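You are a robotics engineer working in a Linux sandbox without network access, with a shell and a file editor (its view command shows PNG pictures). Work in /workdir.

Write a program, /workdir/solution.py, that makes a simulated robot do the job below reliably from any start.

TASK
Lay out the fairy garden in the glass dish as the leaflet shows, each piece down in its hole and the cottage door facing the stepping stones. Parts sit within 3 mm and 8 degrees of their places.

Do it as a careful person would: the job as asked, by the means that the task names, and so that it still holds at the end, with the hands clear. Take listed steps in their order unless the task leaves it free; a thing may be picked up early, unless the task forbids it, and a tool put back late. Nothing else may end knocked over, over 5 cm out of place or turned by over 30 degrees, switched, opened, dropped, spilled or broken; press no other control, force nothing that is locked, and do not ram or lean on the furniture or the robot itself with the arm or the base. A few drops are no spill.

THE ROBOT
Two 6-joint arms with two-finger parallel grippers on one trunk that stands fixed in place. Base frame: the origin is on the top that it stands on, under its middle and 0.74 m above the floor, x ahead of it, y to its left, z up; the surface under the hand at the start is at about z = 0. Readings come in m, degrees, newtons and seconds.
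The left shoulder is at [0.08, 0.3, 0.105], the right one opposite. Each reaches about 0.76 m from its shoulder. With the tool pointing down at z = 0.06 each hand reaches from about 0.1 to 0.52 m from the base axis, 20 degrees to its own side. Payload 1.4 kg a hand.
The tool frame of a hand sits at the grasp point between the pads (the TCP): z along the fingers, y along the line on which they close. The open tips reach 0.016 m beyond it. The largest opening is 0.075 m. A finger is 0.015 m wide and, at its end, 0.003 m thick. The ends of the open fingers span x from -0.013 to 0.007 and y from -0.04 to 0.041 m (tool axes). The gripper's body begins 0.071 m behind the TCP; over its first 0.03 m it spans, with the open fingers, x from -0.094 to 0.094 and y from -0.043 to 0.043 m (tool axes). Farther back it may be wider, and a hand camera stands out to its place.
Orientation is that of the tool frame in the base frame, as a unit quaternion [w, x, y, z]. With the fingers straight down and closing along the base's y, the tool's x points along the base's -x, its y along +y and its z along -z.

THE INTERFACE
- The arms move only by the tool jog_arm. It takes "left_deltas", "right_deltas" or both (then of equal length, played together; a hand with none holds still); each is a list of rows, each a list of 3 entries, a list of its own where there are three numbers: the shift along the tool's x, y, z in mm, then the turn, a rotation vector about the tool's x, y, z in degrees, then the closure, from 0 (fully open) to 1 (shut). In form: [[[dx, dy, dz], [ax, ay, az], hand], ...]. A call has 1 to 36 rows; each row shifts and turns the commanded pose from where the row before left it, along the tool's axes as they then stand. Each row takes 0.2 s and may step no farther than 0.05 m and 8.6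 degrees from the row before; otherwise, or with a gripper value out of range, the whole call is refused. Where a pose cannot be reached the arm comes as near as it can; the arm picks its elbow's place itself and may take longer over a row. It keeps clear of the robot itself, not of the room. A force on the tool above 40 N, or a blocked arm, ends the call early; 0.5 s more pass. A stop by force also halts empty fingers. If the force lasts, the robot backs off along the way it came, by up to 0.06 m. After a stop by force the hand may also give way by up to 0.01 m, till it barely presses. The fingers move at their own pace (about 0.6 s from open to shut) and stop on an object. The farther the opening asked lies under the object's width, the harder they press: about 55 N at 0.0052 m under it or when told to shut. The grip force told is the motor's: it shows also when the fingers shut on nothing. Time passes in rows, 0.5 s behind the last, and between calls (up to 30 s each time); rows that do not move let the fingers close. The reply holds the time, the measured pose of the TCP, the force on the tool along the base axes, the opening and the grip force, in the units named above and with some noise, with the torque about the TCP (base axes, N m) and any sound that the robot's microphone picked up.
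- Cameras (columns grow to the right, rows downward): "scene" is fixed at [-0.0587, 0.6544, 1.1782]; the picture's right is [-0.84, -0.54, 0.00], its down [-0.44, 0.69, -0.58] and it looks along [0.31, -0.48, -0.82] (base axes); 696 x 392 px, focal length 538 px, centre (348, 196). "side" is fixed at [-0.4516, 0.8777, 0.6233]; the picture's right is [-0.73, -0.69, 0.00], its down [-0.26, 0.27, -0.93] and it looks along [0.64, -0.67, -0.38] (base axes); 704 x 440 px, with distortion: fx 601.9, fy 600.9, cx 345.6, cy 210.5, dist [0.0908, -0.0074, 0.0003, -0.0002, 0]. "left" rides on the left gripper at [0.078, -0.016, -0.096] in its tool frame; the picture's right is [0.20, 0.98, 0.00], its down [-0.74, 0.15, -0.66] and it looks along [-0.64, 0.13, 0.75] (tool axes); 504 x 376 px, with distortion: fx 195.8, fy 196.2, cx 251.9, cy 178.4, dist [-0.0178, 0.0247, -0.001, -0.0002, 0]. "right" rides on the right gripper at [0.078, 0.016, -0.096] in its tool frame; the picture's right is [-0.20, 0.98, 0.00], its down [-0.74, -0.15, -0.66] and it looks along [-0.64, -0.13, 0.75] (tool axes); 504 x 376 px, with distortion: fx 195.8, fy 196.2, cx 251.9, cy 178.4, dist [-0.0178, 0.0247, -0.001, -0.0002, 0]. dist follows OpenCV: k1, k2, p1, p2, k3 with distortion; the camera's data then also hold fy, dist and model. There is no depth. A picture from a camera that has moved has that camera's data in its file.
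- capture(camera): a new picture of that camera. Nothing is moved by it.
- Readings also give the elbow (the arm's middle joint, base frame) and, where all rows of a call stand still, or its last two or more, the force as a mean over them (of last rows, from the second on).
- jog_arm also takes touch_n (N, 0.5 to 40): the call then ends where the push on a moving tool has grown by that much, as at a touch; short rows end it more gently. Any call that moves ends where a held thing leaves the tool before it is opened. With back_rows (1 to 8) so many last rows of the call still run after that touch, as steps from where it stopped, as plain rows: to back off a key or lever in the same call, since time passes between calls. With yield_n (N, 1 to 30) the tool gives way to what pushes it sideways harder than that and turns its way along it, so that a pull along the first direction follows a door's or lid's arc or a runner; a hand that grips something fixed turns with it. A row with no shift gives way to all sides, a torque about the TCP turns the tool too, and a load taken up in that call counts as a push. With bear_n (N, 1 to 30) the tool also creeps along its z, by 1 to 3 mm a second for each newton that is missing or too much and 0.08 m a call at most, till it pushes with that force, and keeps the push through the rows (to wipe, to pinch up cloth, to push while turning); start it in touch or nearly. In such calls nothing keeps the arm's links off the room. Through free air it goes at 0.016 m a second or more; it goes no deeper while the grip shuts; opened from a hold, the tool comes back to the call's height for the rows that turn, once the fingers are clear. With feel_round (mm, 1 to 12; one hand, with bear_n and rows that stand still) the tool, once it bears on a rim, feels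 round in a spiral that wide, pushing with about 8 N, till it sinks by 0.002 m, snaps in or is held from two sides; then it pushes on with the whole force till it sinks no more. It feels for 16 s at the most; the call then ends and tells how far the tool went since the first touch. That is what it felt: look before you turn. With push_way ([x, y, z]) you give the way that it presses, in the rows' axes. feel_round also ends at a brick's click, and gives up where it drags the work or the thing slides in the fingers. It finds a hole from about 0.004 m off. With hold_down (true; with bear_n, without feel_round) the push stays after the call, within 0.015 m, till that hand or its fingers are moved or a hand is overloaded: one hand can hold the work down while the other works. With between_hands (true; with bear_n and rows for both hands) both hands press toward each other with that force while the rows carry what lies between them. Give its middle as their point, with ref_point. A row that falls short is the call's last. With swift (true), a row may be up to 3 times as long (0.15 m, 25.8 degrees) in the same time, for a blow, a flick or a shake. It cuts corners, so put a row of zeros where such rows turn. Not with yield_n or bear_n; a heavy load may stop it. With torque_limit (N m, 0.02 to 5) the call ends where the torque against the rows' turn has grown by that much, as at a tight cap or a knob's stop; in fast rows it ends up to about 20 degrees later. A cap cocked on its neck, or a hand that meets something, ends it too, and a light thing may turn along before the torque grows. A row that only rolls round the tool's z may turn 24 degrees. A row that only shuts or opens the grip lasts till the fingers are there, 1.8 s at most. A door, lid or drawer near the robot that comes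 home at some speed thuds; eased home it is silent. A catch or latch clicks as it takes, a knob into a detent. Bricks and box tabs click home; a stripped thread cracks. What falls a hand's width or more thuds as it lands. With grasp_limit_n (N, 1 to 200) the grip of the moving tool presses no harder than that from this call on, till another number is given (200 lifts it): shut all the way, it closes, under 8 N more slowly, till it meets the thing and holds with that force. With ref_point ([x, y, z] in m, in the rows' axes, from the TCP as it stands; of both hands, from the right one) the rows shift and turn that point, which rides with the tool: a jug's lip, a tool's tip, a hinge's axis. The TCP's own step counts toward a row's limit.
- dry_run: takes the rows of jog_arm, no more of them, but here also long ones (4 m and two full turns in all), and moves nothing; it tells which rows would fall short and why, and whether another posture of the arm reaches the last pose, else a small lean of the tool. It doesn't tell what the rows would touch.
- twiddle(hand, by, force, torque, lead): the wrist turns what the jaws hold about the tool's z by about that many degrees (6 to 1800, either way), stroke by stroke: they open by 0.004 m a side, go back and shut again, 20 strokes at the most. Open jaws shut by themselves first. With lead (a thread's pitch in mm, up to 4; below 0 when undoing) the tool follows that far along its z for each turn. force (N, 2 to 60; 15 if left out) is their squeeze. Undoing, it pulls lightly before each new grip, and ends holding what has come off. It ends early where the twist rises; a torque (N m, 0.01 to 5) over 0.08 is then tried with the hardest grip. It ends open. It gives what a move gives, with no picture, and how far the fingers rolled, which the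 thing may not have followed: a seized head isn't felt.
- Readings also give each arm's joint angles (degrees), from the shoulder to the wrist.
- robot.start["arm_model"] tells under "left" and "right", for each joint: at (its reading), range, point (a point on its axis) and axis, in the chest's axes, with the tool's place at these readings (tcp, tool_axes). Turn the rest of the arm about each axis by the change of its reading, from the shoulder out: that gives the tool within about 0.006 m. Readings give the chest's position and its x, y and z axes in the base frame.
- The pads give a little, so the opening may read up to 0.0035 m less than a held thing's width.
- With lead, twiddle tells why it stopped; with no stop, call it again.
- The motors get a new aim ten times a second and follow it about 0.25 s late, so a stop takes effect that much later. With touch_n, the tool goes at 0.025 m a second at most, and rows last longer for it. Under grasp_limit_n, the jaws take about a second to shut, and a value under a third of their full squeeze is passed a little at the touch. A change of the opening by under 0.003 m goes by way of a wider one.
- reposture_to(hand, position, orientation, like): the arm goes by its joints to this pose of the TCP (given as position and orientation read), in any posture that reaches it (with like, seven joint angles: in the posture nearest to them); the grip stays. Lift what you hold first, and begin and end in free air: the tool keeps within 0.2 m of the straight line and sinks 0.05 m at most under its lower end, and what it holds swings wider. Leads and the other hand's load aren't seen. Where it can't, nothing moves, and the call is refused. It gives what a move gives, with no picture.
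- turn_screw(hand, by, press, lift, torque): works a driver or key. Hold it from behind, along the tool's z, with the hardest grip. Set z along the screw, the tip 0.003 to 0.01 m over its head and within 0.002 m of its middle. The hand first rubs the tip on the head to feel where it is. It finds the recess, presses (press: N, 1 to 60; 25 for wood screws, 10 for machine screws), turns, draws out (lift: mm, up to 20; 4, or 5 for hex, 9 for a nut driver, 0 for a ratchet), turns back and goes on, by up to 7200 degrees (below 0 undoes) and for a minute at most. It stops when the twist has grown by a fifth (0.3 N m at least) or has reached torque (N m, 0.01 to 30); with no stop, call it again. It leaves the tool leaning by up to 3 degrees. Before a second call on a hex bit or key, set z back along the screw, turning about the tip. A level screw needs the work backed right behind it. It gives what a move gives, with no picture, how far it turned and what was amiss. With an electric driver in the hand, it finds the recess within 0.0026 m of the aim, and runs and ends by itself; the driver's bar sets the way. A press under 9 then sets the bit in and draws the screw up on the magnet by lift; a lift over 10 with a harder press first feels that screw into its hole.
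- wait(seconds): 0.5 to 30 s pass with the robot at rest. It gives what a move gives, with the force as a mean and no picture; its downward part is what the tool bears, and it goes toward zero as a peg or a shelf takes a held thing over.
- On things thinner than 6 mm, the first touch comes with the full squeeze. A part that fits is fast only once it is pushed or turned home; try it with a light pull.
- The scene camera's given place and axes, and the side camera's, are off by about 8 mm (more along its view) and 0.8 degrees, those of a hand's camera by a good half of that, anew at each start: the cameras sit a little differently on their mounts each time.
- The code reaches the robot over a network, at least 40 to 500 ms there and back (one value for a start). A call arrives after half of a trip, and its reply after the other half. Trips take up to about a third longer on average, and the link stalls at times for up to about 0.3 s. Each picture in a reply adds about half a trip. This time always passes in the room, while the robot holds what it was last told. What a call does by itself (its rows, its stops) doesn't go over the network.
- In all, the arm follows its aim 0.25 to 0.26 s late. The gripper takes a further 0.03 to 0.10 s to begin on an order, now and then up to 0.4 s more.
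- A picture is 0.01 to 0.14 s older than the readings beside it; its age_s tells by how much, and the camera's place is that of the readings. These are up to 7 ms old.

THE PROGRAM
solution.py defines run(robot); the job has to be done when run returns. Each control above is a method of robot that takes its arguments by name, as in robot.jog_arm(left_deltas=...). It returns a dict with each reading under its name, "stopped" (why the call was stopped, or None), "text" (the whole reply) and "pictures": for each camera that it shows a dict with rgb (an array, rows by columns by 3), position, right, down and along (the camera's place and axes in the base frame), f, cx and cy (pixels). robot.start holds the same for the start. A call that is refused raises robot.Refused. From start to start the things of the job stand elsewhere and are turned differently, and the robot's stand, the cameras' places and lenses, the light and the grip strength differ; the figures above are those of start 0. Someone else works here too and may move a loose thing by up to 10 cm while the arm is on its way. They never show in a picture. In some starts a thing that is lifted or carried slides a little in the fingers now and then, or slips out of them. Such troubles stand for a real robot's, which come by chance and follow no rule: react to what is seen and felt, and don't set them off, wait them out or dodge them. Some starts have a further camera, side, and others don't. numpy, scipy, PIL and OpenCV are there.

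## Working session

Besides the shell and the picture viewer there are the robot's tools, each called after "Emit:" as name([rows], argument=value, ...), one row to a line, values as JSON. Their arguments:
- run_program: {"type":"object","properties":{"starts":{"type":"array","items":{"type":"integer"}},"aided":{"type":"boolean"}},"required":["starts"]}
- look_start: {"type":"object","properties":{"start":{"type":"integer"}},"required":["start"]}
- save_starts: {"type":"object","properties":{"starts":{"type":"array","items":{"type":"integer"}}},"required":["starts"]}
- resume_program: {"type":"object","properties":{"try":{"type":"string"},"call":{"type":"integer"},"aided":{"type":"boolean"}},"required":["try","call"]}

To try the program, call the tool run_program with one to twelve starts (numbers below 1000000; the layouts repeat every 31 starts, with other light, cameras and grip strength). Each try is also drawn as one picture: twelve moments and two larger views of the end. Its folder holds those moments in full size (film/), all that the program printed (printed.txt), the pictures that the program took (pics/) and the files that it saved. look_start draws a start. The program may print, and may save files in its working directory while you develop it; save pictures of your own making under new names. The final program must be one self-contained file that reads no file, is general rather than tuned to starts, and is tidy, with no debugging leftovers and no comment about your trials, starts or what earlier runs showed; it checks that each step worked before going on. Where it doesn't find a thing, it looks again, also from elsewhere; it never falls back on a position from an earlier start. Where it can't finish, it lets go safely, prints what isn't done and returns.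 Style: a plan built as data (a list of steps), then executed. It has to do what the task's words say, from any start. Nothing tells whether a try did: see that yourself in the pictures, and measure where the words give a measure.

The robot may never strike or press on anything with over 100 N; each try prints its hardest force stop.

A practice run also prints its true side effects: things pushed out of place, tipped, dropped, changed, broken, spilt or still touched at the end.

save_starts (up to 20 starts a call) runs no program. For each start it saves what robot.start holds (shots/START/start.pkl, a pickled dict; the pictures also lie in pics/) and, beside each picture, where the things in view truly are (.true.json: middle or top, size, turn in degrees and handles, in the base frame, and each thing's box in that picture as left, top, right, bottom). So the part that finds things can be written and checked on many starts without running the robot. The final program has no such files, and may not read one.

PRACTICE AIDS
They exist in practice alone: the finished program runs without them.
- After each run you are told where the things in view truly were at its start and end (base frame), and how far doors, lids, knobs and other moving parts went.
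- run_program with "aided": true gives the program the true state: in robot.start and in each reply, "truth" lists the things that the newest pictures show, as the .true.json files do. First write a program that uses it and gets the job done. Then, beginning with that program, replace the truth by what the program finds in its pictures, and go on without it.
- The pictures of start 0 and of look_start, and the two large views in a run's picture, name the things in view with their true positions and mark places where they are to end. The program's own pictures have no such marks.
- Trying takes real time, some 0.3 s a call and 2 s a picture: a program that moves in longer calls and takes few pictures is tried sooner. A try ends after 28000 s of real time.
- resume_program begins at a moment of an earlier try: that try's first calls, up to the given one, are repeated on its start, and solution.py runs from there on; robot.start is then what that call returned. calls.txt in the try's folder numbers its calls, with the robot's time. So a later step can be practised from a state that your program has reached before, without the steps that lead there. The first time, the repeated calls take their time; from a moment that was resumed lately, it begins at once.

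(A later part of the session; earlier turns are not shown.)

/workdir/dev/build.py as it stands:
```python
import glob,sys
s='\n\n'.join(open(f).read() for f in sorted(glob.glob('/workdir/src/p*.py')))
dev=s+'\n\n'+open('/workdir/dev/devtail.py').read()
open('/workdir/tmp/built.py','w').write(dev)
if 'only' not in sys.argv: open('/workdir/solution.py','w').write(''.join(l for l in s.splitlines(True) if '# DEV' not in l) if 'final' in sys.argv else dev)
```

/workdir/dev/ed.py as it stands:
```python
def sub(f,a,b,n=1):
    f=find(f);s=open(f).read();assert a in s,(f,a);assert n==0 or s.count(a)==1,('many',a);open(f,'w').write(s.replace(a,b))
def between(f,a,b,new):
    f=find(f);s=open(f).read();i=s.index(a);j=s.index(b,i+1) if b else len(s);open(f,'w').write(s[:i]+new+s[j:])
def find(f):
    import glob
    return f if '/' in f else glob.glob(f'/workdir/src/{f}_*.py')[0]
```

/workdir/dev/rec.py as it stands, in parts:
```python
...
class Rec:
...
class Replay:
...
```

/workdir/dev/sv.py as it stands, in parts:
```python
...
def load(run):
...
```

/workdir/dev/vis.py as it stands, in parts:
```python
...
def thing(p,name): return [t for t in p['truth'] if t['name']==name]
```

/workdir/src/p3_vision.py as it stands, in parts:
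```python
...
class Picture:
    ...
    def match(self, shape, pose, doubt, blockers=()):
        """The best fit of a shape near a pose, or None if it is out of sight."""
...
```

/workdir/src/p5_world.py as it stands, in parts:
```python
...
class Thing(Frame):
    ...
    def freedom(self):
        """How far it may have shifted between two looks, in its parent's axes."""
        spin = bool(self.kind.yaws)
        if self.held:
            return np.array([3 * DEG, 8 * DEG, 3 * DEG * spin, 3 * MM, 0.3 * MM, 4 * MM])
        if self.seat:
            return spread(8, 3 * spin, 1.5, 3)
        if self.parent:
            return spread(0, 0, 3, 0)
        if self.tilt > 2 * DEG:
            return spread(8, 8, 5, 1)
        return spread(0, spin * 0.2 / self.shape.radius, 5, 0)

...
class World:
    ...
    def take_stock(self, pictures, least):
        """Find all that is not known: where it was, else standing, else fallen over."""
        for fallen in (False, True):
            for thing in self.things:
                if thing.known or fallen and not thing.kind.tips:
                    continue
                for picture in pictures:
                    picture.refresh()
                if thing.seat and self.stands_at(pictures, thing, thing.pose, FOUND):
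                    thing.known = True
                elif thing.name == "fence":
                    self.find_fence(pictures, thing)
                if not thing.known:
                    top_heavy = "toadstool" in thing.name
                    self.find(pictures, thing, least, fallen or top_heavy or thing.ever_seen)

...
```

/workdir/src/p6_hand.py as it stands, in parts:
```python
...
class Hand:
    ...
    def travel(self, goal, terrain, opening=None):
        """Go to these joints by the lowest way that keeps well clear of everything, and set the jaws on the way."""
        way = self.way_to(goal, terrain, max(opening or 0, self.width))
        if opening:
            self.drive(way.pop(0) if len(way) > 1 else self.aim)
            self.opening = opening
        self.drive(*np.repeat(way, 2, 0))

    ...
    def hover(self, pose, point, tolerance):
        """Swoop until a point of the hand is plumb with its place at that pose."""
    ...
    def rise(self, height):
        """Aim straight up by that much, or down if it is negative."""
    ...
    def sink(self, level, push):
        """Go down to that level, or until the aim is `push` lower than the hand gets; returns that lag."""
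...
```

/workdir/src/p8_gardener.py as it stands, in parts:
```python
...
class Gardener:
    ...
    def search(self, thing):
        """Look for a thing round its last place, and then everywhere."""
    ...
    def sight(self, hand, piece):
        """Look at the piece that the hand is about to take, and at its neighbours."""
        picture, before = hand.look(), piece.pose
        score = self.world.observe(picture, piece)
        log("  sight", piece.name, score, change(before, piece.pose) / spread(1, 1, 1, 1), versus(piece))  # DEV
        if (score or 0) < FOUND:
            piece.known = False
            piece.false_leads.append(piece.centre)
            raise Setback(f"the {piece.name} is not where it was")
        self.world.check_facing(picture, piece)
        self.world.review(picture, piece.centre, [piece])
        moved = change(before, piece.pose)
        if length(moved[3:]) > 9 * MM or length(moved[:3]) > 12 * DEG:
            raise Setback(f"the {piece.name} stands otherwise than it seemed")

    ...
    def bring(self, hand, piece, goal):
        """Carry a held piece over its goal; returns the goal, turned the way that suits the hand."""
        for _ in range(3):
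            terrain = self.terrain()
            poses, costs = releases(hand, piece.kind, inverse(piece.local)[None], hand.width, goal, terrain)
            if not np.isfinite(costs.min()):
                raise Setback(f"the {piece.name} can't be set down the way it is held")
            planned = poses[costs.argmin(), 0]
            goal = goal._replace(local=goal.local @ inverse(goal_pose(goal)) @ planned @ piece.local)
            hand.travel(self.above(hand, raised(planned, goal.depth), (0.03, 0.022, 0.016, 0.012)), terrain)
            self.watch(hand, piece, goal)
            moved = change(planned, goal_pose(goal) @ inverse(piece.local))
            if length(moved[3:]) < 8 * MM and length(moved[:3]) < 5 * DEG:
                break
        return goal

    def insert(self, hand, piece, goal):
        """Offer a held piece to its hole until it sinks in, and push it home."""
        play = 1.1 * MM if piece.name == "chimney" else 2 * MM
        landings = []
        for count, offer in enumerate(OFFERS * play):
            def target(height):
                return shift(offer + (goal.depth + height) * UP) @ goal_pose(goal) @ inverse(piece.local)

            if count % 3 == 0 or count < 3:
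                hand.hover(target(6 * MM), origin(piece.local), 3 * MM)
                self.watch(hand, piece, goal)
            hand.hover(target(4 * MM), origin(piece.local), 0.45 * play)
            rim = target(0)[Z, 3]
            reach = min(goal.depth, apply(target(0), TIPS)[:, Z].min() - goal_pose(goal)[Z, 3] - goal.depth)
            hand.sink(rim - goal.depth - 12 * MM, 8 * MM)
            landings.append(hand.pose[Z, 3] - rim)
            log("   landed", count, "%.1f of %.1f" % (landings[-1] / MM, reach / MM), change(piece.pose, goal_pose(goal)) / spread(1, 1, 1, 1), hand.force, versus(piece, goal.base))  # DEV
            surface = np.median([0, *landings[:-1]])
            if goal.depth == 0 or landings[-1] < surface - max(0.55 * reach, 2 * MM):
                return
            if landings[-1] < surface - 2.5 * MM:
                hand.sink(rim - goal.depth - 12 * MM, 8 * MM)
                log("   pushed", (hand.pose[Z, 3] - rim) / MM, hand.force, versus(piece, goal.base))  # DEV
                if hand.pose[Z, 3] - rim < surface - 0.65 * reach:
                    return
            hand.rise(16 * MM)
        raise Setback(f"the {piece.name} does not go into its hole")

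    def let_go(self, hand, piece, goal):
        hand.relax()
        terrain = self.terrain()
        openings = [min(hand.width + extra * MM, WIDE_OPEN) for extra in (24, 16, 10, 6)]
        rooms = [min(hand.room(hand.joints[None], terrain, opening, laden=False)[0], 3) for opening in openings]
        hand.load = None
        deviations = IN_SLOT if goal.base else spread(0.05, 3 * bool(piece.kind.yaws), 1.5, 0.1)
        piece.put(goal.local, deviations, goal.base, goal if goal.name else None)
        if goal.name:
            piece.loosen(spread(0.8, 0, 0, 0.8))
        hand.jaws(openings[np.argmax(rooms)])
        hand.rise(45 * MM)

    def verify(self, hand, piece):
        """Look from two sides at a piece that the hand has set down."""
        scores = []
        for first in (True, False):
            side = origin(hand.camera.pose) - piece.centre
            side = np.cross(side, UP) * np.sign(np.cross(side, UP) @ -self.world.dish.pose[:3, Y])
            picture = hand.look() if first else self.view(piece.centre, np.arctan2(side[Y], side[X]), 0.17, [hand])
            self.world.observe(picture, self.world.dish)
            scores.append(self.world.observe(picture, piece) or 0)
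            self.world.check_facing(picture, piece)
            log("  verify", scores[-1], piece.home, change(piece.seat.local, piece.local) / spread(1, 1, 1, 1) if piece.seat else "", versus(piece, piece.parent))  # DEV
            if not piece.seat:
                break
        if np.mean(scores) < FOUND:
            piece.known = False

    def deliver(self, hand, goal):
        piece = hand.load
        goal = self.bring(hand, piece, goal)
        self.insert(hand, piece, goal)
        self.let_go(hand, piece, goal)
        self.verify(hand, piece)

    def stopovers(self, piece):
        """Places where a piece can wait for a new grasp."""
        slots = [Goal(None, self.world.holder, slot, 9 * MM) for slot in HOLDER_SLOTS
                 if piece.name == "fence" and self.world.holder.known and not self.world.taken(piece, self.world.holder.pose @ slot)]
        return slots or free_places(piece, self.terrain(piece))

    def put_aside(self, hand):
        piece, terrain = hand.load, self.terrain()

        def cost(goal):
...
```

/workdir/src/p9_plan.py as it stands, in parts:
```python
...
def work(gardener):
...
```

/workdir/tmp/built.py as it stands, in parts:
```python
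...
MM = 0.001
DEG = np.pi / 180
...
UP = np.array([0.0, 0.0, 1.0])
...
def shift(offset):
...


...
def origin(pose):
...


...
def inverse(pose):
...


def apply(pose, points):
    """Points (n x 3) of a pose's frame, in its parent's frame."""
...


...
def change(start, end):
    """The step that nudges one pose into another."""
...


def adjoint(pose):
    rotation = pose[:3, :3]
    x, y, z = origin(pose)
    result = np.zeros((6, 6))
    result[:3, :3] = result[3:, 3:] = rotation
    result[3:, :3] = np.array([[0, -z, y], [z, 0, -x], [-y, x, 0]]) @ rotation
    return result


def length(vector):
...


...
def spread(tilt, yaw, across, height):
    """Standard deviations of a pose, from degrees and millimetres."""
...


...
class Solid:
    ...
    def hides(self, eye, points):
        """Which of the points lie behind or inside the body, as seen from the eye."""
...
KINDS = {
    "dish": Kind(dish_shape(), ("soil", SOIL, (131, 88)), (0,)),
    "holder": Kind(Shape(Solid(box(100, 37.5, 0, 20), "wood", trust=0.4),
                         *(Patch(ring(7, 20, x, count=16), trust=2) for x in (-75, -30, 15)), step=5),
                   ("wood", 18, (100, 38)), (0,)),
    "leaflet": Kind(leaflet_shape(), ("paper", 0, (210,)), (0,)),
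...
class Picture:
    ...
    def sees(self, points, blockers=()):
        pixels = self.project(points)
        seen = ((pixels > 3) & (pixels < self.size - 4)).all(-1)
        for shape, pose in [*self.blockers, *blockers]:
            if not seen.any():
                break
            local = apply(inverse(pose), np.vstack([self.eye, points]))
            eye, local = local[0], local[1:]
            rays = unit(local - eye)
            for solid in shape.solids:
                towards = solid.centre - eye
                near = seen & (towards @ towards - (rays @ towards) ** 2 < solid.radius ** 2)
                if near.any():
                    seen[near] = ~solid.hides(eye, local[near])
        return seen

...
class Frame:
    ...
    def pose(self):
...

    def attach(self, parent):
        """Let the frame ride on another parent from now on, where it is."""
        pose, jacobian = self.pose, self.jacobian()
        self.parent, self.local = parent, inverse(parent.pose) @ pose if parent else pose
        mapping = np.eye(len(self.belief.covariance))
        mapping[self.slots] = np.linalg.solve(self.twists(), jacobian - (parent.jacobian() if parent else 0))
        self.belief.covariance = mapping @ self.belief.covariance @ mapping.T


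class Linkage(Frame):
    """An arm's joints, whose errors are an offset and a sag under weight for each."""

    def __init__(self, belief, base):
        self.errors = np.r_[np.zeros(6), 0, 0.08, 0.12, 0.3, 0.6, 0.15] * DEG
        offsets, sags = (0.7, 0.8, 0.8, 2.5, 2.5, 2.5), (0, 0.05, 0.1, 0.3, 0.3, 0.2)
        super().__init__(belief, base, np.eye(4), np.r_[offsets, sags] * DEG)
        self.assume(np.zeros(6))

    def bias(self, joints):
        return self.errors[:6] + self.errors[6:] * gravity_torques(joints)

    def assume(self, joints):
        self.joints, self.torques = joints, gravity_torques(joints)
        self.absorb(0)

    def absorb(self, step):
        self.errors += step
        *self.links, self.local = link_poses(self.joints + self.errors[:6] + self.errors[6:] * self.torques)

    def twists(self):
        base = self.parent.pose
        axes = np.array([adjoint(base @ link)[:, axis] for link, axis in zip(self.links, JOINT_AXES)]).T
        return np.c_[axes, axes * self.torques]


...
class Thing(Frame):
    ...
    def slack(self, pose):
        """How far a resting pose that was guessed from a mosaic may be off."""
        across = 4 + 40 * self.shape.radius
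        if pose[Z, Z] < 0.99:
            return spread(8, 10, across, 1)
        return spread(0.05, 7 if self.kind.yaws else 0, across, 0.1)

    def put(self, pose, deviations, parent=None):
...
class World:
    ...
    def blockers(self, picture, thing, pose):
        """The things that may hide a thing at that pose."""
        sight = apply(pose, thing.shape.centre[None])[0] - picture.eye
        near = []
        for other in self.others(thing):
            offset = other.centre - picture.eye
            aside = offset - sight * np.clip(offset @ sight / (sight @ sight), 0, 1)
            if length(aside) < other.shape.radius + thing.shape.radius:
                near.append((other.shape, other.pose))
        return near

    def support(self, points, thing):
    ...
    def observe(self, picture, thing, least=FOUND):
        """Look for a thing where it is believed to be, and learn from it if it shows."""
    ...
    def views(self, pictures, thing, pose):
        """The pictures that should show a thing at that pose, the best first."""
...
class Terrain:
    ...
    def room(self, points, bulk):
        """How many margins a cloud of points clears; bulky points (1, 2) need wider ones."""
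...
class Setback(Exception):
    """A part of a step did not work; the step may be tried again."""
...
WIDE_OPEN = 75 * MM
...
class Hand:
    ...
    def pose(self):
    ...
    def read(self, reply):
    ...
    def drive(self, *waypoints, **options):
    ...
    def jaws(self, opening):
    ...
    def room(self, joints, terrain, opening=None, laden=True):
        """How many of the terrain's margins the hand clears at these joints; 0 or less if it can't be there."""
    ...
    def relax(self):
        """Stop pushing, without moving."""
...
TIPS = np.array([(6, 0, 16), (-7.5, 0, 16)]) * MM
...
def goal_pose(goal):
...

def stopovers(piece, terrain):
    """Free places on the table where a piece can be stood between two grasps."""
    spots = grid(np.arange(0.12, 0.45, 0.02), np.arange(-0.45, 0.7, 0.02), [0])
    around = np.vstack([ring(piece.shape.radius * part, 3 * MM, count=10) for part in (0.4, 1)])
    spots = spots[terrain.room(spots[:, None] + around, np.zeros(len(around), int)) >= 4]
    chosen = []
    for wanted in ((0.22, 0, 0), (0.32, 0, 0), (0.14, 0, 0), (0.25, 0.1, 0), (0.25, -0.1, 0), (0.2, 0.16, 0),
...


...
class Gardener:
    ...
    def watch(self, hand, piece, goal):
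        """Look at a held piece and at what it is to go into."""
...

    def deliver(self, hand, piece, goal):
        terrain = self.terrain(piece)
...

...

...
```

```bash
cd /workdir; cat > /tmp/e2.py <<'E'
import sys;sys.path.insert(0,'/workdir/dev')
from ed import *
between('p4','    def attach(','class Linkage','\n')
sub('p6','''        if opening:
            self.drive(way.pop(0) if len(way) > 1 else self.aim)
            self.opening = opening
''','''        if opening and len(way) > 1 and self.pose[Z, 3] < 0.11:
            self.drive(way.pop(0))
        self.opening = opening or self.opening
''')
sub('p5','''        if self.tilt > 2 * DEG:
            return spread(8, 8, 5, 1)''','''        if self.tilt > 2 * DEG or self.pose[Z, 3] > 0.03:
            return spread(8, 8, 5, 1.5)''')
sub('p5','''        if pose[Z, Z] < 0.99:
            return spread(8, 10, across, 1)''','''        if pose[Z, 3] > 0.04:
            return spread(8, 10, across, 4)
        if pose[Z, Z] < 0.99:
            return spread(8, 10, across, 1)''')
sub('p5','''                    thing.known = True
                elif''','''                    thing.known = True
                    for picture in self.views(pictures, thing, thing.pose)[:3]:
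                        self.observe(picture, thing)
                elif''')
sub('p8','''            moved = change(planned, goal_pose(goal) @ inverse(piece.local))
            if length(moved[3:]) < 8 * MM and length(moved[:3]) < 5 * DEG:
                break
        return goal
''','''            if near(planned, goal_pose(goal) @ inverse(piece.local), 8 * MM, 5 * DEG):
                return goal
        raise Setback(f"the {piece.name} keeps shifting in the fingers")
''')
sub('p8','''        moved = change(before, piece.pose)
        if length(moved[3:]) > 9 * MM or length(moved[:3]) > 12 * DEG:''','''        if not near(before, piece.pose, 9 * MM, 12 * DEG):''')
sub('p1','''def adjoint(''','''def near(pose, other, distance, angle):
    step = change(pose, other)
    return length(step[3:]) < distance and length(step[:3]) < angle


def adjoint(''')
sub('p5','''        near = []
''','''        hiding = []
''');sub('p5','near.append((other','hiding.append((other');sub('p5','        return near\n','        return hiding\n')
sub('p3','''                near = seen & (towards @ towards - (rays @ towards) ** 2 < solid.radius ** 2)
                if near.any():
                    seen[near] = ~solid.hides(eye, local[near])''','''                close = seen & (towards @ towards - (rays @ towards) ** 2 < solid.radius ** 2)
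                if close.any():
                    seen[close] = ~solid.hides(eye, local[close])''')
between('p8','    def insert(','    def let_go','''    def insert(self, hand, piece, goal):
        """Offer a held piece to its hole until it sinks in, and push it home; returns the goal as it was met."""
        def target(height):
            return shift(offer + (goal.depth + height) * UP) @ goal_pose(goal) @ inverse(piece.local)

        play = 1.1 * MM if piece.name == "chimney" else 2 * MM
        landings = [0.0]
        goal = self.bring(hand, piece, goal)
        for count, offer in enumerate(OFFERS * play):
            if count < 3 or count % 2:
                planned = target(6 * MM)
                hand.hover(planned, origin(piece.local), 3 * MM)
                self.watch(hand, piece, goal)
                if not near(planned, target(6 * MM), 8 * MM, 5 * DEG):
                    goal = self.bring(hand, piece, goal)
            hand.hover(target(4 * MM), origin(piece.local), 0.45 * play)
            rim, surface = target(0)[Z, 3], np.median(landings)
            reach = min(goal.depth, apply(target(-goal.depth), TIPS)[:, Z].min() - goal_pose(goal)[Z, 3])
            for _ in range(2):
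                hand.sink(rim - goal.depth - 12 * MM, 8 * MM)
                sunk = rim + surface - hand.pose[Z, 3]
                log("   landed", count, "%.1f of %.1f" % (sunk / MM, reach / MM), change(piece.pose, goal_pose(goal)) / spread(1, 1, 1, 1), hand.force, versus(piece, goal.base))  # DEV
                if goal.depth == 0 or sunk > max(0.6 * reach, 2 * MM):
                    return goal
                if sunk < 2.5 * MM:
                    break
            landings.append(hand.pose[Z, 3] - rim)
            hand.rise(14 * MM + max(sunk, 0))
        raise Setback(f"the {piece.name} does not go into its hole")

''')
between('p8','    def let_go(','    def verify','''    def let_go(self, hand):
        hand.relax()
        terrain = self.terrain()
        openings = [min(hand.width + extra * MM, WIDE_OPEN) for extra in (24, 16, 10, 6)]
        rooms = [min(hand.room(hand.joints[None], terrain, opening, laden=False)[0], 3) for opening in openings]
        hand.load = None
        hand.jaws(openings[np.argmax(rooms)])

''')
between('p8','    def deliver(','    def stopovers','''    def deliver(self, hand, goal):
        piece = hand.load
        try:
            goal = self.insert(hand, piece, goal)
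            self.let_go(hand)
        finally:
            # Whether let go or slipped out, a piece that left the hand over its goal is first sought there.
            if not hand.load and length((piece.centre - origin(goal_pose(goal)))[:2]) < 0.015:
                known = piece.known
                doubt = spread(1, 1.2, 0.8, 0.8) if goal.name else IN_SLOT if goal.base else spread(0.05, 3, 1.5, 0.1)
                piece.put(goal.local, doubt, goal.base, goal if goal.name else None)
                piece.known = known
        hand.rise(45 * MM)
        self.verify(hand, piece)

''')
E
python /tmp/e2.py
cat > dev/devtail.py <<'E'
import sys,time,traceback,pickle,os,json;sys.path.insert(0,'/workdir/dev')
np.set_printoptions(precision=1,suppress=True,linewidth=200,floatmode='fixed')
cv2.setNumThreads(1)
_R=[None]
_TN={'pond':'toy pond','stone':'stepping stone','cottage':'toy cottage','roof':'cottage roof','chimney':'chimney pot','fern':'button fern','moss':'moss plug','fence':'picket fence','dish':'planting dish','holder':'ornament holder'}
def log(*a): print(getattr(_R[0],'n',''),*[f'{x:.2f}' if isinstance(x,float) else x for x in a])
def versus(th,base=None):
    tr=getattr(_R[0],'__dict__',{}).get('truth') or []
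    def true(t):
        c=[u for u in tr if u['name']==_TN.get(t.name,t.name)]
        return min(c,key=lambda u:length(t.centre-u['centre'])) if c else None
    u=true(th);b=true(base) if isinstance(base,Thing) else None
    if not u: return ''
    e=th.centre-u['centre']-((base.centre-b['centre'])*(1,1,0) if b else 0)
    return f"| err {e/MM} tilt {th.tilt/DEG:.0f}/{u['tilt']} foot {u['foot_top_z'][0]}"
class _P(pickle.Pickler):
    def persistent_id(s,o):
        if o is _R[0]: return ('robot',)
        if isinstance(o,type) and globals().get(o.__name__) is o: return ('cls',o.__name__)
        for n,k in KINDS.items():
            if o is k: return ('kind',n)
            if o is k.shape: return ('shape',n)
        if isinstance(o,Shape): return ('shape','dish')
class _U(pickle.Unpickler):
    def persistent_load(s,p): return _R[0] if p[0]=='robot' else globals()[p[1]] if p[0]=='cls' else KINDS[p[1]] if p[0]=='kind' else KINDS[p[1]].shape
_adv=Gardener.advance
def _advance(self,*a):
    if os.path.exists('tape.pkl') and hasattr(_R[0],'_f') and '_f' in _R[0].__dict__:
        os.makedirs('snap',exist_ok=True)
        with open(f'snap/{_R[0].n}.pkl','wb') as f: _P(f).dump(self)
    return _adv(self,*a)
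Gardener.advance=_advance
_run=run
def run(robot):
    from rec import Rec
    so=sys.stdout;sys.stdout=open('out.txt','w',buffering=1);_R[0]=Rec(robot);t=time.time()
    import shutil,resource;shutil.copy('/workdir/tmp/built.py','used.py')
    try:
        if robot.start.get('time',1)>0:
            r,n=open('/workdir/tmp/resume.txt').read().split();_R[0].n=int(n)
            work(_U(open(f'/workdir/runs/{r}/snap/{n}.pkl','rb')).load())
        else: _run(_R[0])
        if robot.start.get('truth') or 'truth' in _R[0].__dict__: _R[0].capture(camera='scene')
    except Exception: traceback.print_exc(file=sys.stdout);print('CRASH',file=so)
    print('real',round(time.time()-t),'cpu',round(time.process_time()),'MB',resource.getrusage(0).ru_maxrss//1000);sys.stdout=so
E
python dev/build.py; df -h /workdir | tail -1; du -sh runs; python - <<'E'
import sys;sys.path.insert(0,'/workdir/dev')
import types
from rec import *
m=types.ModuleType('used');exec(open('/workdir/solution.py').read(),m.__dict__)
R=Replay('011_start3');m._R[0]=R
try: m._run(R)
except End as e: print(e)
import resource;print(resource.getrusage(0).ru_maxrss//1000)
E
```

```text
/dev/vda        252G  2.3G   79G   3% /
646M	runs
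46 find dish [(0.8, 3.64, 277, -11, 0, 0)]
46 find holder [(0.74, 3.25, 403, -282, 0, 0)]
46 find leaflet [(0.49, 1.3, 507, -22, 0, 0), (0.29, 0.56, 495, -715, 0, 0)]
46 find leaflet [(0.3, 0.6, 501, -716, 0, 0)]
46 find pond [(0.72, 5.49, 452, 275, 0, 0)]
46 find roof [(0.69, 4.84, 199, -423, 0, 0)]
46 find fern [(0.66, 1.81, 251, 396, 0, 0), (0.64, 2.19, 346, 223, 0, 0), (0.26, 0.66, 149, 324, 0, 0)]
46 find fern [(0.67, 1.91, 251, 397, 0, 0), (0.26, 0.66, 149, 324, 0, 0)]
46 find moss [(0.7, 2.71, 153, 319, 0, 0)]
46 find red toadstool [(0.65, 2.52, 267, -242, 0, 0), (0.61, 2.6, 451, -64, 0, 0)]
46 find red toadstool [(0.61, 2.6, 451, -64, 0, 0), (0.4, 1.6, 484, -22, 6, 76)]
46 find yellow toadstool [(0.6, 2.21, 469, -412, 0, 0)]
46 find cottage [(0.65, 3.77, 296, -307, 0, 0)]
46 find chimney [(0.6, 3.2, 303, -194, 0, 0)]
46 find stone [(0.73, 4.63, 497, 371, 0, 0), (0.72, 3.82, 433, 28, 0, 0), (0.32, 1.18, 514, 124, 0, 0), (0.28, 1.59, 507, -221, 0, 0)]
46 find stone [(0.73, 4.64, 497, 371, 0, 0), (0.31, 1.23, 512, 124, 0, 0), (0.28, 1.59, 507, -221, 0, 0), (0.25, 1.19, 501, 178, 0, 0)]
46     stands fence 0.46 [ 0.1 -2.5 -0.0]
46     stands fence 0.40 [0.0 0.9 0.0]
46 ROUTE pond left cost 0.6 tilt 0 pond [-3.7 36.0 80.0 59.2  0.0 -5.6]
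diverged at 47: dry_run vs jog_arm
301
```

Emit:
run_program(starts=[3,0,2,5,7,4], aided=true)

```text
start 3: the program ran to its end; ended at 2299 s after 1944 calls; force stops 0; side effects: none; picture: runs/016_start3/film.png
truly, at the start (base frame, m): planting dish middle [0.281, -0.006, 0.028], turned -83.0 degrees; stepping stone middle [0.433, 0.028, 0.008], turned 109.0 degrees; stepping stone middle [0.497, 0.37, 0.008], turned 116.0 degrees; toy pond middle [0.454, 0.275, 0.008], turned -31.0 degrees; moss plug middle [0.155, 0.318, 0.018], turned -53.0 degrees; toy cottage middle [0.298, -0.304, 0.021], turned 180.0 degrees; button fern middle [0.347, 0.222, 0.041], turned -125.0 degrees; button fern middle [0.253, 0.394, 0.041], turned -24.0 degrees; red toadstool middle [0.452, -0.063, 0.023], turned 110.0 degrees; red toadstool middle [0.268, -0.24, 0.023], turned 176.0 degrees; yellow toadstool middle [0.47, -0.409, 0.023], turned -132.0 degrees; picket fence middle [0.405, -0.33, 0.03], turned 0.0 degrees; picket fence middle [0.405, -0.365, 0.03], turned 0.0 degrees; cottage roof middle [0.2, -0.421, 0.021], turned 89.0 degrees; chimney pot middle [0.304, -0.192, 0.01], turned 34.0 degrees; ornament holder middle [0.405, -0.28, 0.01], turned -90.0 degrees
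truly, at the end (base frame, m): planting dish middle [0.281, -0.006, 0.028], turned -83.0 degrees; stepping stone middle [0.441, 0.031, 0.008], turned -59.0 degrees; stepping stone middle [0.241, -0.007, 0.052], turned -13.0 degrees; toy pond middle [0.265, -0.087, 0.052], turned -19.0 degrees; moss plug middle [0.244, 0.087, 0.058], turned 2.0 degrees; toy cottage middle [0.331, 0.0, 0.063], turned -83.0 degrees; button fern middle [0.343, -0.094, 0.075], turned -166.0 degrees; button fern middle [0.321, 0.094, 0.075], turned -73.0 degrees; red toadstool middle [0.289, 0.043, 0.059], turned 140.0 degrees; red toadstool middle [0.24, 0.036, 0.059], turned 167.0 degrees; yellow toadstool middle [0.305, -0.051, 0.059], turned -7.0 degrees; picket fence middle [0.2, 0.047, 0.059], turned 98.0 degrees; picket fence middle [0.214, -0.073, 0.059], turned 97.0 degrees; cottage roof middle [0.332, 0.0, 0.097], turned 97.0 degrees; chimney pot middle [0.332, 0.0, 0.116], turned 141.0 degrees; glass tube middle [0.395, -0.497, 0.066], turned -90.0 degrees

start 0: the program ran to its end; ended at 1141 s after 916 calls; force stops 0; side effects: none; picture: runs/016_start0/film.png
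truly, at the start (base frame, m): planting dish middle [0.33, -0.023, 0.028], turned -88.0 degrees; stepping stone middle [0.407, 0.24, 0.008], turned 30.0 degrees; stepping stone middle [0.522, 0.336, 0.008], turned 137.0 degrees; toy pond middle [0.418, 0.305, 0.008], turned -144.0 degrees; moss plug middle [0.123, 0.01, 0.018], turned -117.0 degrees; toy cottage middle [0.19, -0.247, 0.021], turned 176.0 degrees; button fern middle [0.314, 0.309, 0.041], turned 78.0 degrees; red toadstool middle [0.186, -0.37, 0.023], turned -41.0 degrees; red toadstool middle [0.463, -0.17, 0.023], turned 135.0 degrees; yellow toadstool middle [0.463, 0.039, 0.023], turned -160.0 degrees; picket fence middle [0.404, -0.351, 0.03], turned 0.0 degrees; picket fence middle [0.404, -0.386, 0.03], turned 0.0 degrees; cottage roof middle [0.27, -0.246, 0.021], turned 93.0 degrees; chimney pot middle [0.513, -0.253, 0.01], turned -15.0 degrees; ornament holder middle [0.405, -0.301, 0.01], turned -90.0 degrees; glass tube middle [0.395, -0.497, 0.066], turned -90.0 degrees
truly, at the end (base frame, m): planting dish middle [0.33, -0.023, 0.028], turned -88.0 degrees; stepping stone middle [0.33, -0.027, 0.052], turned -104.0 degrees; stepping stone middle [0.289, -0.022, 0.052], turned 108.0 degrees; toy pond middle [0.307, -0.102, 0.052], turned -51.0 degrees; moss plug middle [0.301, 0.072, 0.058], turned -178.0 degrees; toy cottage middle [0.381, -0.02, 0.063], turned -88.0 degrees; button fern middle [0.378, 0.074, 0.075], turned 60.0 degrees; button fern middle [0.386, -0.115, 0.075], turned -22.0 degrees; red toadstool middle [0.293, 0.022, 0.059], turned -7.0 degrees; red toadstool middle [0.342, 0.025, 0.059], turned 92.0 degrees; yellow toadstool middle [0.35, -0.07, 0.059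], turned -167.0 degrees; picket fence middle [0.253, 0.036, 0.059], turned 92.0 degrees; picket fence middle [0.258, -0.084, 0.059], turned 92.0 degrees; cottage roof middle [0.381, -0.02, 0.097], turned 92.0 degrees; chimney pot middle [0.381, -0.02, 0.116], turned -142.0 degrees; glass tube middle [0.395, -0.497, 0.066], turned -90.0 degrees

start 2: the program ran to its end; ended at 1295 s after 1008 calls; force stops 0; side effects: none; picture: runs/016_start2/film.png
truly, at the start (base frame, m): planting dish middle [0.275, -0.015, 0.028], turned -83.0 degrees; stepping stone middle [0.559, 0.302, 0.008], turned -120.0 degrees; stepping stone middle [0.435, -0.044, 0.008], turned 176.0 degrees; toy pond middle [0.359, 0.191, 0.008], turned 169.0 degrees; moss plug middle [0.259, 0.303, 0.018], turned 130.0 degrees; toy cottage middle [0.193, -0.45, 0.021], turned 100.0 degrees; button fern middle [0.286, 0.369, 0.041], turned 177.0 degrees; button fern middle [0.411, 0.296, 0.041], turned 151.0 degrees; red toadstool middle [0.574, -0.326, 0.023], turned -133.0 degrees; red toadstool middle [0.468, -0.458, 0.023], turned -177.0 degrees; yellow toadstool middle [0.217, -0.314, 0.023], turned -165.0 degrees; picket fence middle [0.405, -0.33, 0.03], turned 0.0 degrees; picket fence middle [0.405, -0.365, 0.03], turned 0.0 degrees; cottage roof middle [0.079, -0.091, 0.021], turned 100.0 degrees; chimney pot middle [0.282, -0.304, 0.01], turned 131.0 degrees; ornament holder middle [0.405, -0.28, 0.01], turned -90.0 degrees
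truly, at the end (base frame, m): planting dish middle [0.275, -0.015, 0.028], turned -83.0 degrees; stepping stone middle [0.235, -0.018, 0.052], turned -86.0 degrees; stepping stone middle [0.275, -0.019, 0.052], turned 130.0 degrees; toy pond middle [0.26, -0.096, 0.052], turned 80.0 degrees; moss plug middle [0.238, 0.078, 0.058], turned 41.0 degrees; toy cottage middle [0.325, -0.008, 0.063], turned -83.0 degrees; button fern middle [0.314, 0.086, 0.075], turned 136.0 degrees; button fern middle [0.338, -0.103, 0.075], turned 106.0 degrees; red toadstool middle [0.283, 0.034, 0.059], turned 151.0 degrees; red toadstool middle [0.234, 0.026, 0.059], turned -81.0 degrees; yellow toadstool middle [0.3, -0.06, 0.059], turned -32.0 degrees; picket fence middle [0.193, 0.036, 0.059], turned 98.0 degrees; picket fence middle [0.209, -0.087, 0.069], turned 99.0 degrees; cottage roof middle [0.325, -0.008, 0.097], turned 97.0 degrees; chimney pot middle [0.324, -0.008, 0.116], turned -179.0 degrees; glass tube middle [0.395, -0.497, 0.066], turned -90.0 degrees

start 5: the program ran to its end; ended at 547 s after 1580 calls; force stops 0; side effects: none; picture: runs/016_start5/film.png
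truly, at the start (base frame, m): planting dish middle [0.255, 0.1, 0.028], turned -90.0 degrees; stepping stone middle [0.148, 0.336, 0.008], turned -147.0 degrees; stepping stone middle [0.255, 0.44, 0.008], turned -58.0 degrees; toy pond middle [0.406, 0.207, 0.008], turned 178.0 degrees; moss plug middle [0.156, 0.453, 0.018], turned 169.0 degrees; toy cottage middle [0.115, 0.158, 0.021], turned 71.0 degrees; button fern middle [0.396, 0.112, 0.041], turned -63.0 degrees; button fern middle [0.347, 0.406, 0.041], turned -38.0 degrees; red toadstool middle [0.172, -0.124, 0.023], turned -51.0 degrees; red toadstool middle [0.186, -0.227, 0.023], turned 180.0 degrees; yellow toadstool middle [0.408, 0.04, 0.023], turned 110.0 degrees; picket fence middle [0.282, -0.227, 0.03], turned -30.0 degrees; picket fence middle [0.264, -0.257, 0.03], turned -30.0 degrees; cottage roof middle [0.033, -0.12, 0.021], turned -130.0 degrees; chimney pot middle [0.108, -0.37, 0.01], turned 49.0 degrees; glass tube middle [0.345, -0.397, 0.066], turned -90.0 degrees
truly, at the end (base frame, m): planting dish middle [0.255, 0.1, 0.028], turned -90.0 degrees; stepping stone middle [0.148, 0.336, 0.008], turned -147.0 degrees; stepping stone middle [0.214, 0.104, 0.052], turned -148.0 degrees; toy pond middle [0.229, 0.022, 0.052], turned -141.0 degrees; moss plug middle [0.156, 0.453, 0.018], turned 169.0 degrees; toy cottage middle [0.064, 0.141, 0.021], turned 67.0 degrees; button fern middle [0.396, 0.112, 0.041], turned -63.0 degrees; button fern middle [0.347, 0.406, 0.041], turned -38.0 degrees; red toadstool middle [0.172, -0.124, 0.023], turned -51.0 degrees; red toadstool middle [0.186, -0.227, 0.023], turned 180.0 degrees; yellow toadstool middle [0.408, 0.04, 0.023],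 turned 110.0 degrees; picket fence middle [0.282, -0.227, 0.03], turned -30.0 degrees; picket fence middle [0.264, -0.257, 0.03], turned -30.0 degrees; cottage roof middle [0.033, -0.12, 0.021], turned -130.0 degrees; chimney pot middle [0.108, -0.37, 0.01], turned 49.0 degrees; ornament holder middle [0.307, -0.184, 0.01], turned -120.0 degrees
CRASH

start 7: the program ran to its end; ended at 700 s after 543 calls; force stops 0; side effects: none; picture: runs/016_start7/film.png
truly, at the start (base frame, m): planting dish middle [0.256, -0.056, 0.028], turned 153.0 degrees; stepping stone middle [0.258, 0.124, 0.008], turned 174.0 degrees; stepping stone middle [0.434, 0.124, 0.008], turned 10.0 degrees; toy pond middle [0.275, 0.187, 0.008], turned 5.0 degrees; moss plug middle [0.215, 0.28, 0.018], turned -8.0 degrees; toy cottage middle [0.182, -0.338, 0.021], turned -146.0 degrees; button fern middle [0.535, 0.259, 0.041], turned 171.0 degrees; button fern middle [0.371, 0.135, 0.041], turned -142.0 degrees; red toadstool middle [0.458, -0.203, 0.023], turned 71.0 degrees; red toadstool middle [0.486, -0.296, 0.023], turned -86.0 degrees; yellow toadstool middle [0.287, -0.509, 0.023], turned 85.0 degrees; picket fence middle [0.378, -0.374, 0.03], turned 5.0 degrees; picket fence middle [0.381, -0.409, 0.03], turned 5.0 degrees; cottage roof middle [0.53, -0.373, 0.021], turned 100.0 degrees; chimney pot middle [0.2, -0.229, 0.01], turned 64.0 degrees; ornament holder middle [0.373, -0.324, 0.01], turned -85.0 degrees
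truly, at the end (base frame, m): planting dish middle [0.256, -0.056, 0.028], turned 153.0 degrees; stepping stone middle [0.277, -0.022, 0.052], turned 97.0 degrees; stepping stone middle [0.252, -0.053, 0.052], turned -54.0 degrees; toy pond middle [0.197, 0.002, 0.052], turned -31.0 degrees; moss plug middle [0.353, -0.076, 0.058], turned -59.0 degrees; toy cottage middle [0.234, -0.1, 0.063], turned 153.0 degrees; button fern middle [0.148, -0.059, 0.075], turned 101.0 degrees; button fern middle [0.317, -0.144, 0.075], turned -175.0 degrees; red toadstool middle [0.314, -0.044, 0.059], turned -42.0 degrees; red toadstool middle [0.293, -0.089, 0.059], turned 163.0 degrees; yellow toadstool middle [0.206, -0.05, 0.059], turned 157.0 degrees; picket fence middle [0.238, 0.038, 0.059], turned -26.0 degrees; picket fence middle [0.345, -0.016, 0.059], turned -27.0 degrees; cottage roof middle [0.234, -0.1, 0.097], turned 153.0 degrees; chimney pot middle [0.234, -0.099, 0.116], turned 110.0 degrees; glass tube middle [0.395, -0.547, 0.066], turned -90.0 degrees

start 4: the program ran to its end; ended at 3309 s after 2790 calls; force stops 0; side effects: fg yellow is still touched; picture: runs/016_start4/film.png
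truly, at the start (base frame, m): planting dish middle [0.32, 0.141, 0.028], turned -87.0 degrees; stepping stone middle [0.46, 0.136, 0.008], turned -126.0 degrees; stepping stone middle [0.16, 0.093, 0.008], turned -14.0 degrees; toy pond middle [0.307, 0.447, 0.008], turned 130.0 degrees; moss plug middle [0.144, 0.385, 0.018], turned -44.0 degrees; toy cottage middle [0.128, 0.197, 0.021], turned 118.0 degrees; button fern middle [0.419, 0.341, 0.041], turned -2.0 degrees; button fern middle [0.496, 0.563, 0.041], turned 145.0 degrees; red toadstool middle [0.538, -0.189, 0.023], turned 166.0 degrees; red toadstool middle [0.278, -0.204, 0.023], turned 55.0 degrees; yellow toadstool middle [0.23, -0.253, 0.023], turned 167.0 degrees; picket fence middle [0.376, -0.223, 0.03], turned 1.0 degrees; picket fence middle [0.376, -0.258, 0.03], turned 1.0 degrees; cottage roof middle [0.226, -0.131, 0.021], turned -9.0 degrees; chimney pot middle [0.215, -0.032, 0.01], turned 32.0 degrees; ornament holder middle [0.375, -0.173, 0.01], turned -89.0 degrees
truly, at the end (base frame, m): planting dish middle [0.32, 0.141, 0.028], turned -87.0 degrees; stepping stone middle [0.46, 0.136, 0.008], turned -126.0 degrees; stepping stone middle [0.32, 0.136, 0.052], turned 32.0 degrees; toy pond middle [0.3, 0.061, 0.052], turned -17.0 degrees; moss plug middle [0.288, 0.234, 0.058], turned -31.0 degrees; toy cottage middle [0.128, 0.197, 0.021], turned 118.0 degrees; button fern middle [0.378, 0.05, 0.075], turned -66.0 degrees; button fern middle [0.367, 0.238, 0.075], turned 159.0 degrees; red toadstool middle [0.331, 0.189, 0.059], turned -28.0 degrees; red toadstool middle [0.282, 0.184, 0.059], turned 122.0 degrees; yellow toadstool middle [0.267, 0.4, 0.233], turned 135.0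 degrees; picket fence middle [0.241, 0.206, 0.066], turned 94.0 degrees; picket fence middle [0.249, 0.078, 0.059], turned 93.0 degrees; cottage roof middle [0.226, -0.131, 0.021], turned -9.0 degrees; chimney pot middle [0.215, -0.032, 0.01], turned 32.0 degrees; oak upright middle [0.265, -0.435, 0.064], turned -90.0 degrees
```

```bash
cd /workdir; cat > dev/sm.py <<'E'
import sys,glob,re
for run in sys.argv[1:]:
  for d in sorted(glob.glob(f'/workdir/runs/{run}*')):
    print('==',d.split('/')[-1]);last=None;n=0;call=''
    out=[];seen={}
    for l in open(d+'/out.txt'):
        m=re.match(r'(\d+) ',l)
        if m: call=m[1]
        if m and not re.search('STOPPED|gone|width|searched',l): continue
        key=re.sub(r'^\d+ +','',l.strip())[:170]
        k2=re.sub(r'[-\d. ]+','',key)
        if k2 in seen: seen[k2].append(call)
        else: seen[k2]=[call];out.append((key,seen[k2]))
    for k,c in out: print(' ',','.join(c[:5])+(f'..x{len(c)}' if len(c)>5 else ''),k.replace('Setback with the ','! '))
E
python dev/sm.py 016
```

```text
== 016_start0
  261 ! yellow toadstool: the yellow toadstool stands otherwise than it seemed.
  913 real 1371 cpu 86 MB 304
== 016_start2
  83,136 ! stone: the stone can't be set down the way it is held.
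  125 ! stone: the stone stands otherwise than it seemed.
  139 STOPPED None [-0.3  0.6  0.0 -0.4  0.3  0.3] 0.00 [316.2 291.3  52.8] [ 1.8 -0.3  1.5]
  139 ! stone: the left arm stopped: the stone slipped out.
  139 Looking for the stone.
  160 searched stone True | err [ 5.8 -0.1 -0.5] tilt 0/0 foot 0.0
  311,877,961 ! yellow toadstool: the yellow toadstool is not where it was.
  311,877,961 Looking for the yellow toadstool.
  335,899,985 searched yellow toadstool True | err [ 5.0 -1.9  2.9] tilt 4/0 foot 0.036
  492,497,988 ! moss: the moss stands otherwise than it seemed.
  507 ! moss: something keeps the hand from getting down to the moss.
  507,507,507,507,507..x16 ! moss: no hand can take the moss where it lies.
  678 ! fence: the fence stands otherwise than it seemed.
  1005 Not done: the yellow toadstool is not in its place (right toadstool).
  1005 Not done: the moss is not in its place (moss).
  1005 real 1565 cpu 94 MB 304
== 016_start3
  82 ! stone: the stone can't be set down the way it is held.
  101 ! stone: the stone is not where it was.
  101 Looking for the stone.
  125 searched stone True | err [66.9 24.5  5.7] tilt 80/0 foot 0.0
  125,125,125,125,125..x28 ! stone: no hand can take the stone where it lies.
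  284,339,397,1394 ! yellow toadstool: the yellow toadstool is not where it was.
  284,339,397,1394 Looking for the yellow toadstool.
  308,363,421,1418 searched yellow toadstool True | err [-1.4  1.1  5.6] tilt 8/0 foot 0.036
  843 ! moss: the moss keeps shifting in the fingers.
  919 ! moss: a pose is out of reach.
  1723 ! red toadstool: the red toadstool does not go into its hole.
  1915 ! moss: the moss stands otherwise than it seemed.
  1924 ! moss: something keeps the hand from getting down to the moss.
  1924,1924,1924,1924,1924..x8 ! moss: no hand can take the moss where it lies.
  1941 Not done: the stone is not in its place (door stone).
  1941 real 2814 cpu 145 MB 304
== 016_start4
  51 ! pond: the pond is not where it was.
  51 Looking for the pond.
  67 searched pond True | err [ 1.0 -1.0  0.0] tilt 0/0 foot 0.0
  122,145 ! stone: the stone is not where it was.
  122,145 Looking for the stone.
  140,163 searched stone True | err [ 0.4 -1.4 -0.5] tilt 0/0 foot 0.0
  163,163,163,163,163..x28 ! stone: no hand can take the stone where it lies.
  168 ! cottage: the cottage stands otherwise than it seemed.
  183,193,203,213,242..x15 ! cottage: the right hand does not get to its place.
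  215,231,1313,1331,1988..x7 STOPPED None [-1.7 -0.8  9.2 -6.2 -5.2 -2.0] 53.10 [129.0 196.1 137.5] [-1.3 -4.8 -2.7]
  215,231,1313 ! cottage: the right arm stopped: it fell short.
  229,1964,1973,1998,2012..x8 ! cottage: something keeps the hand from getting down to the cottage.
  263,273,283,293,303..x10 ! yellow toadstool: the right hand does not get to its place.
  396,406,416,426,442..x6 ! red toadstool: the right hand does not get to its place.
  494,506,518,530,542..x14 ! red toadstool: the right hand finds no free way.
  662,674,686,698,710..x20 ! fern: the right hand finds no free way.
  902,914,926,938,950..x10 ! moss: the right hand finds no free way.
  1021,1031,1041,1051,1061..x20 ! fence: the right hand does not get to its place.
  1331 ! yellow toadstool: the right arm stopped: it fell short.
  1783 ! fence: the fence can't be set down the way it is held.
  1809 ! fence: the fence is not where it was.
  1809 Looking for the fence.
  1829 searched fence True | err [-25.5  -5.5  -8.4] tilt 0/21 foot 0.011
  1868 ! fence: the fence stands otherwise than it seemed.
  1988,2028,2067 ! cottage: the left arm stopped: it fell short.
  2770 ! yellow toadstool: the left hand does not get to its place.
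  2787 Not done: the stone is not in its place (gate stone).
  2787 Not done: the cottage is not in its place (cottage).
  2787 Not done: the roof is not in its place (cottage top).
  2787 Not done: the chimney is not in its place (roof peg).
  2787 Not done: the yellow toadstool is not in its place (right toadstool).
  2787 real 3398 cpu 134 MB 304
== 016_start5
  71,71,71,71,71..x30 ! stone: no hand can take the stone where it lies.
  99 ! cottage: the cottage is not where it was.
  99 Looking for the cottage.
  121 searched cottage True | err [4.0 5.0 0.0] tilt 0/0 foot 0.0
  134 ! cottage: the right hand does not get to its place.
  141,148,155,162,169..x28 ! cottage: the right hand finds no free way.
  195,200,205,210,215..x30 ! yellow toadstool: the right hand finds no free way.
  245,250,255,260,265..x60 ! red toadstool: the right hand finds no free way.
  355,360,365,370,375..x60 ! fern: the right hand finds no free way.
  455,460,465,470,475..x30 ! moss: the right hand finds no free way.
  505,510,515,520,525..x60 ! fence: the right hand finds no free way.
  605,1090,1575 Setback in the last look: the right hand finds no free way.
  1580 Traceback (most recent call last):
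  1580,1580 File "solution.py", line 1979, in run
  1580 else: _run(_R[0])
  1580 ~~~~^^^^^^^
  1580 work(gardener)
  1580 ~~~~^^^^^^^^^^
  1580 File "solution.py", line 1932, in work
  1580 gardener.park()
  1580 ~~~~~~~~~~~~~^^
  1580 File "solution.py", line 1615, in park
  1580 hand.travel(parked, self.terrain())
  1580 ~~~~~~~~~~~^^^^^^^^^^^^^^^^^^^^^^^^
  1580 File "solution.py", line 1371, in travel
  1580 way = self.way_to(goal, terrain, max(opening or 0, self.width))
  1580 File "solution.py", line 1399, in way_to
  1580 raise Setback(f"the {self.side} hand finds no free way")
  1580 <run_path>.Setback: the right hand finds no free way
  1580 real 949 cpu 105 MB 303
== 016_start7
  521,521,521,521,521..x10 ! moss: no hand can take the moss where it lies.
  540 real 868 cpu 63 MB 303
```

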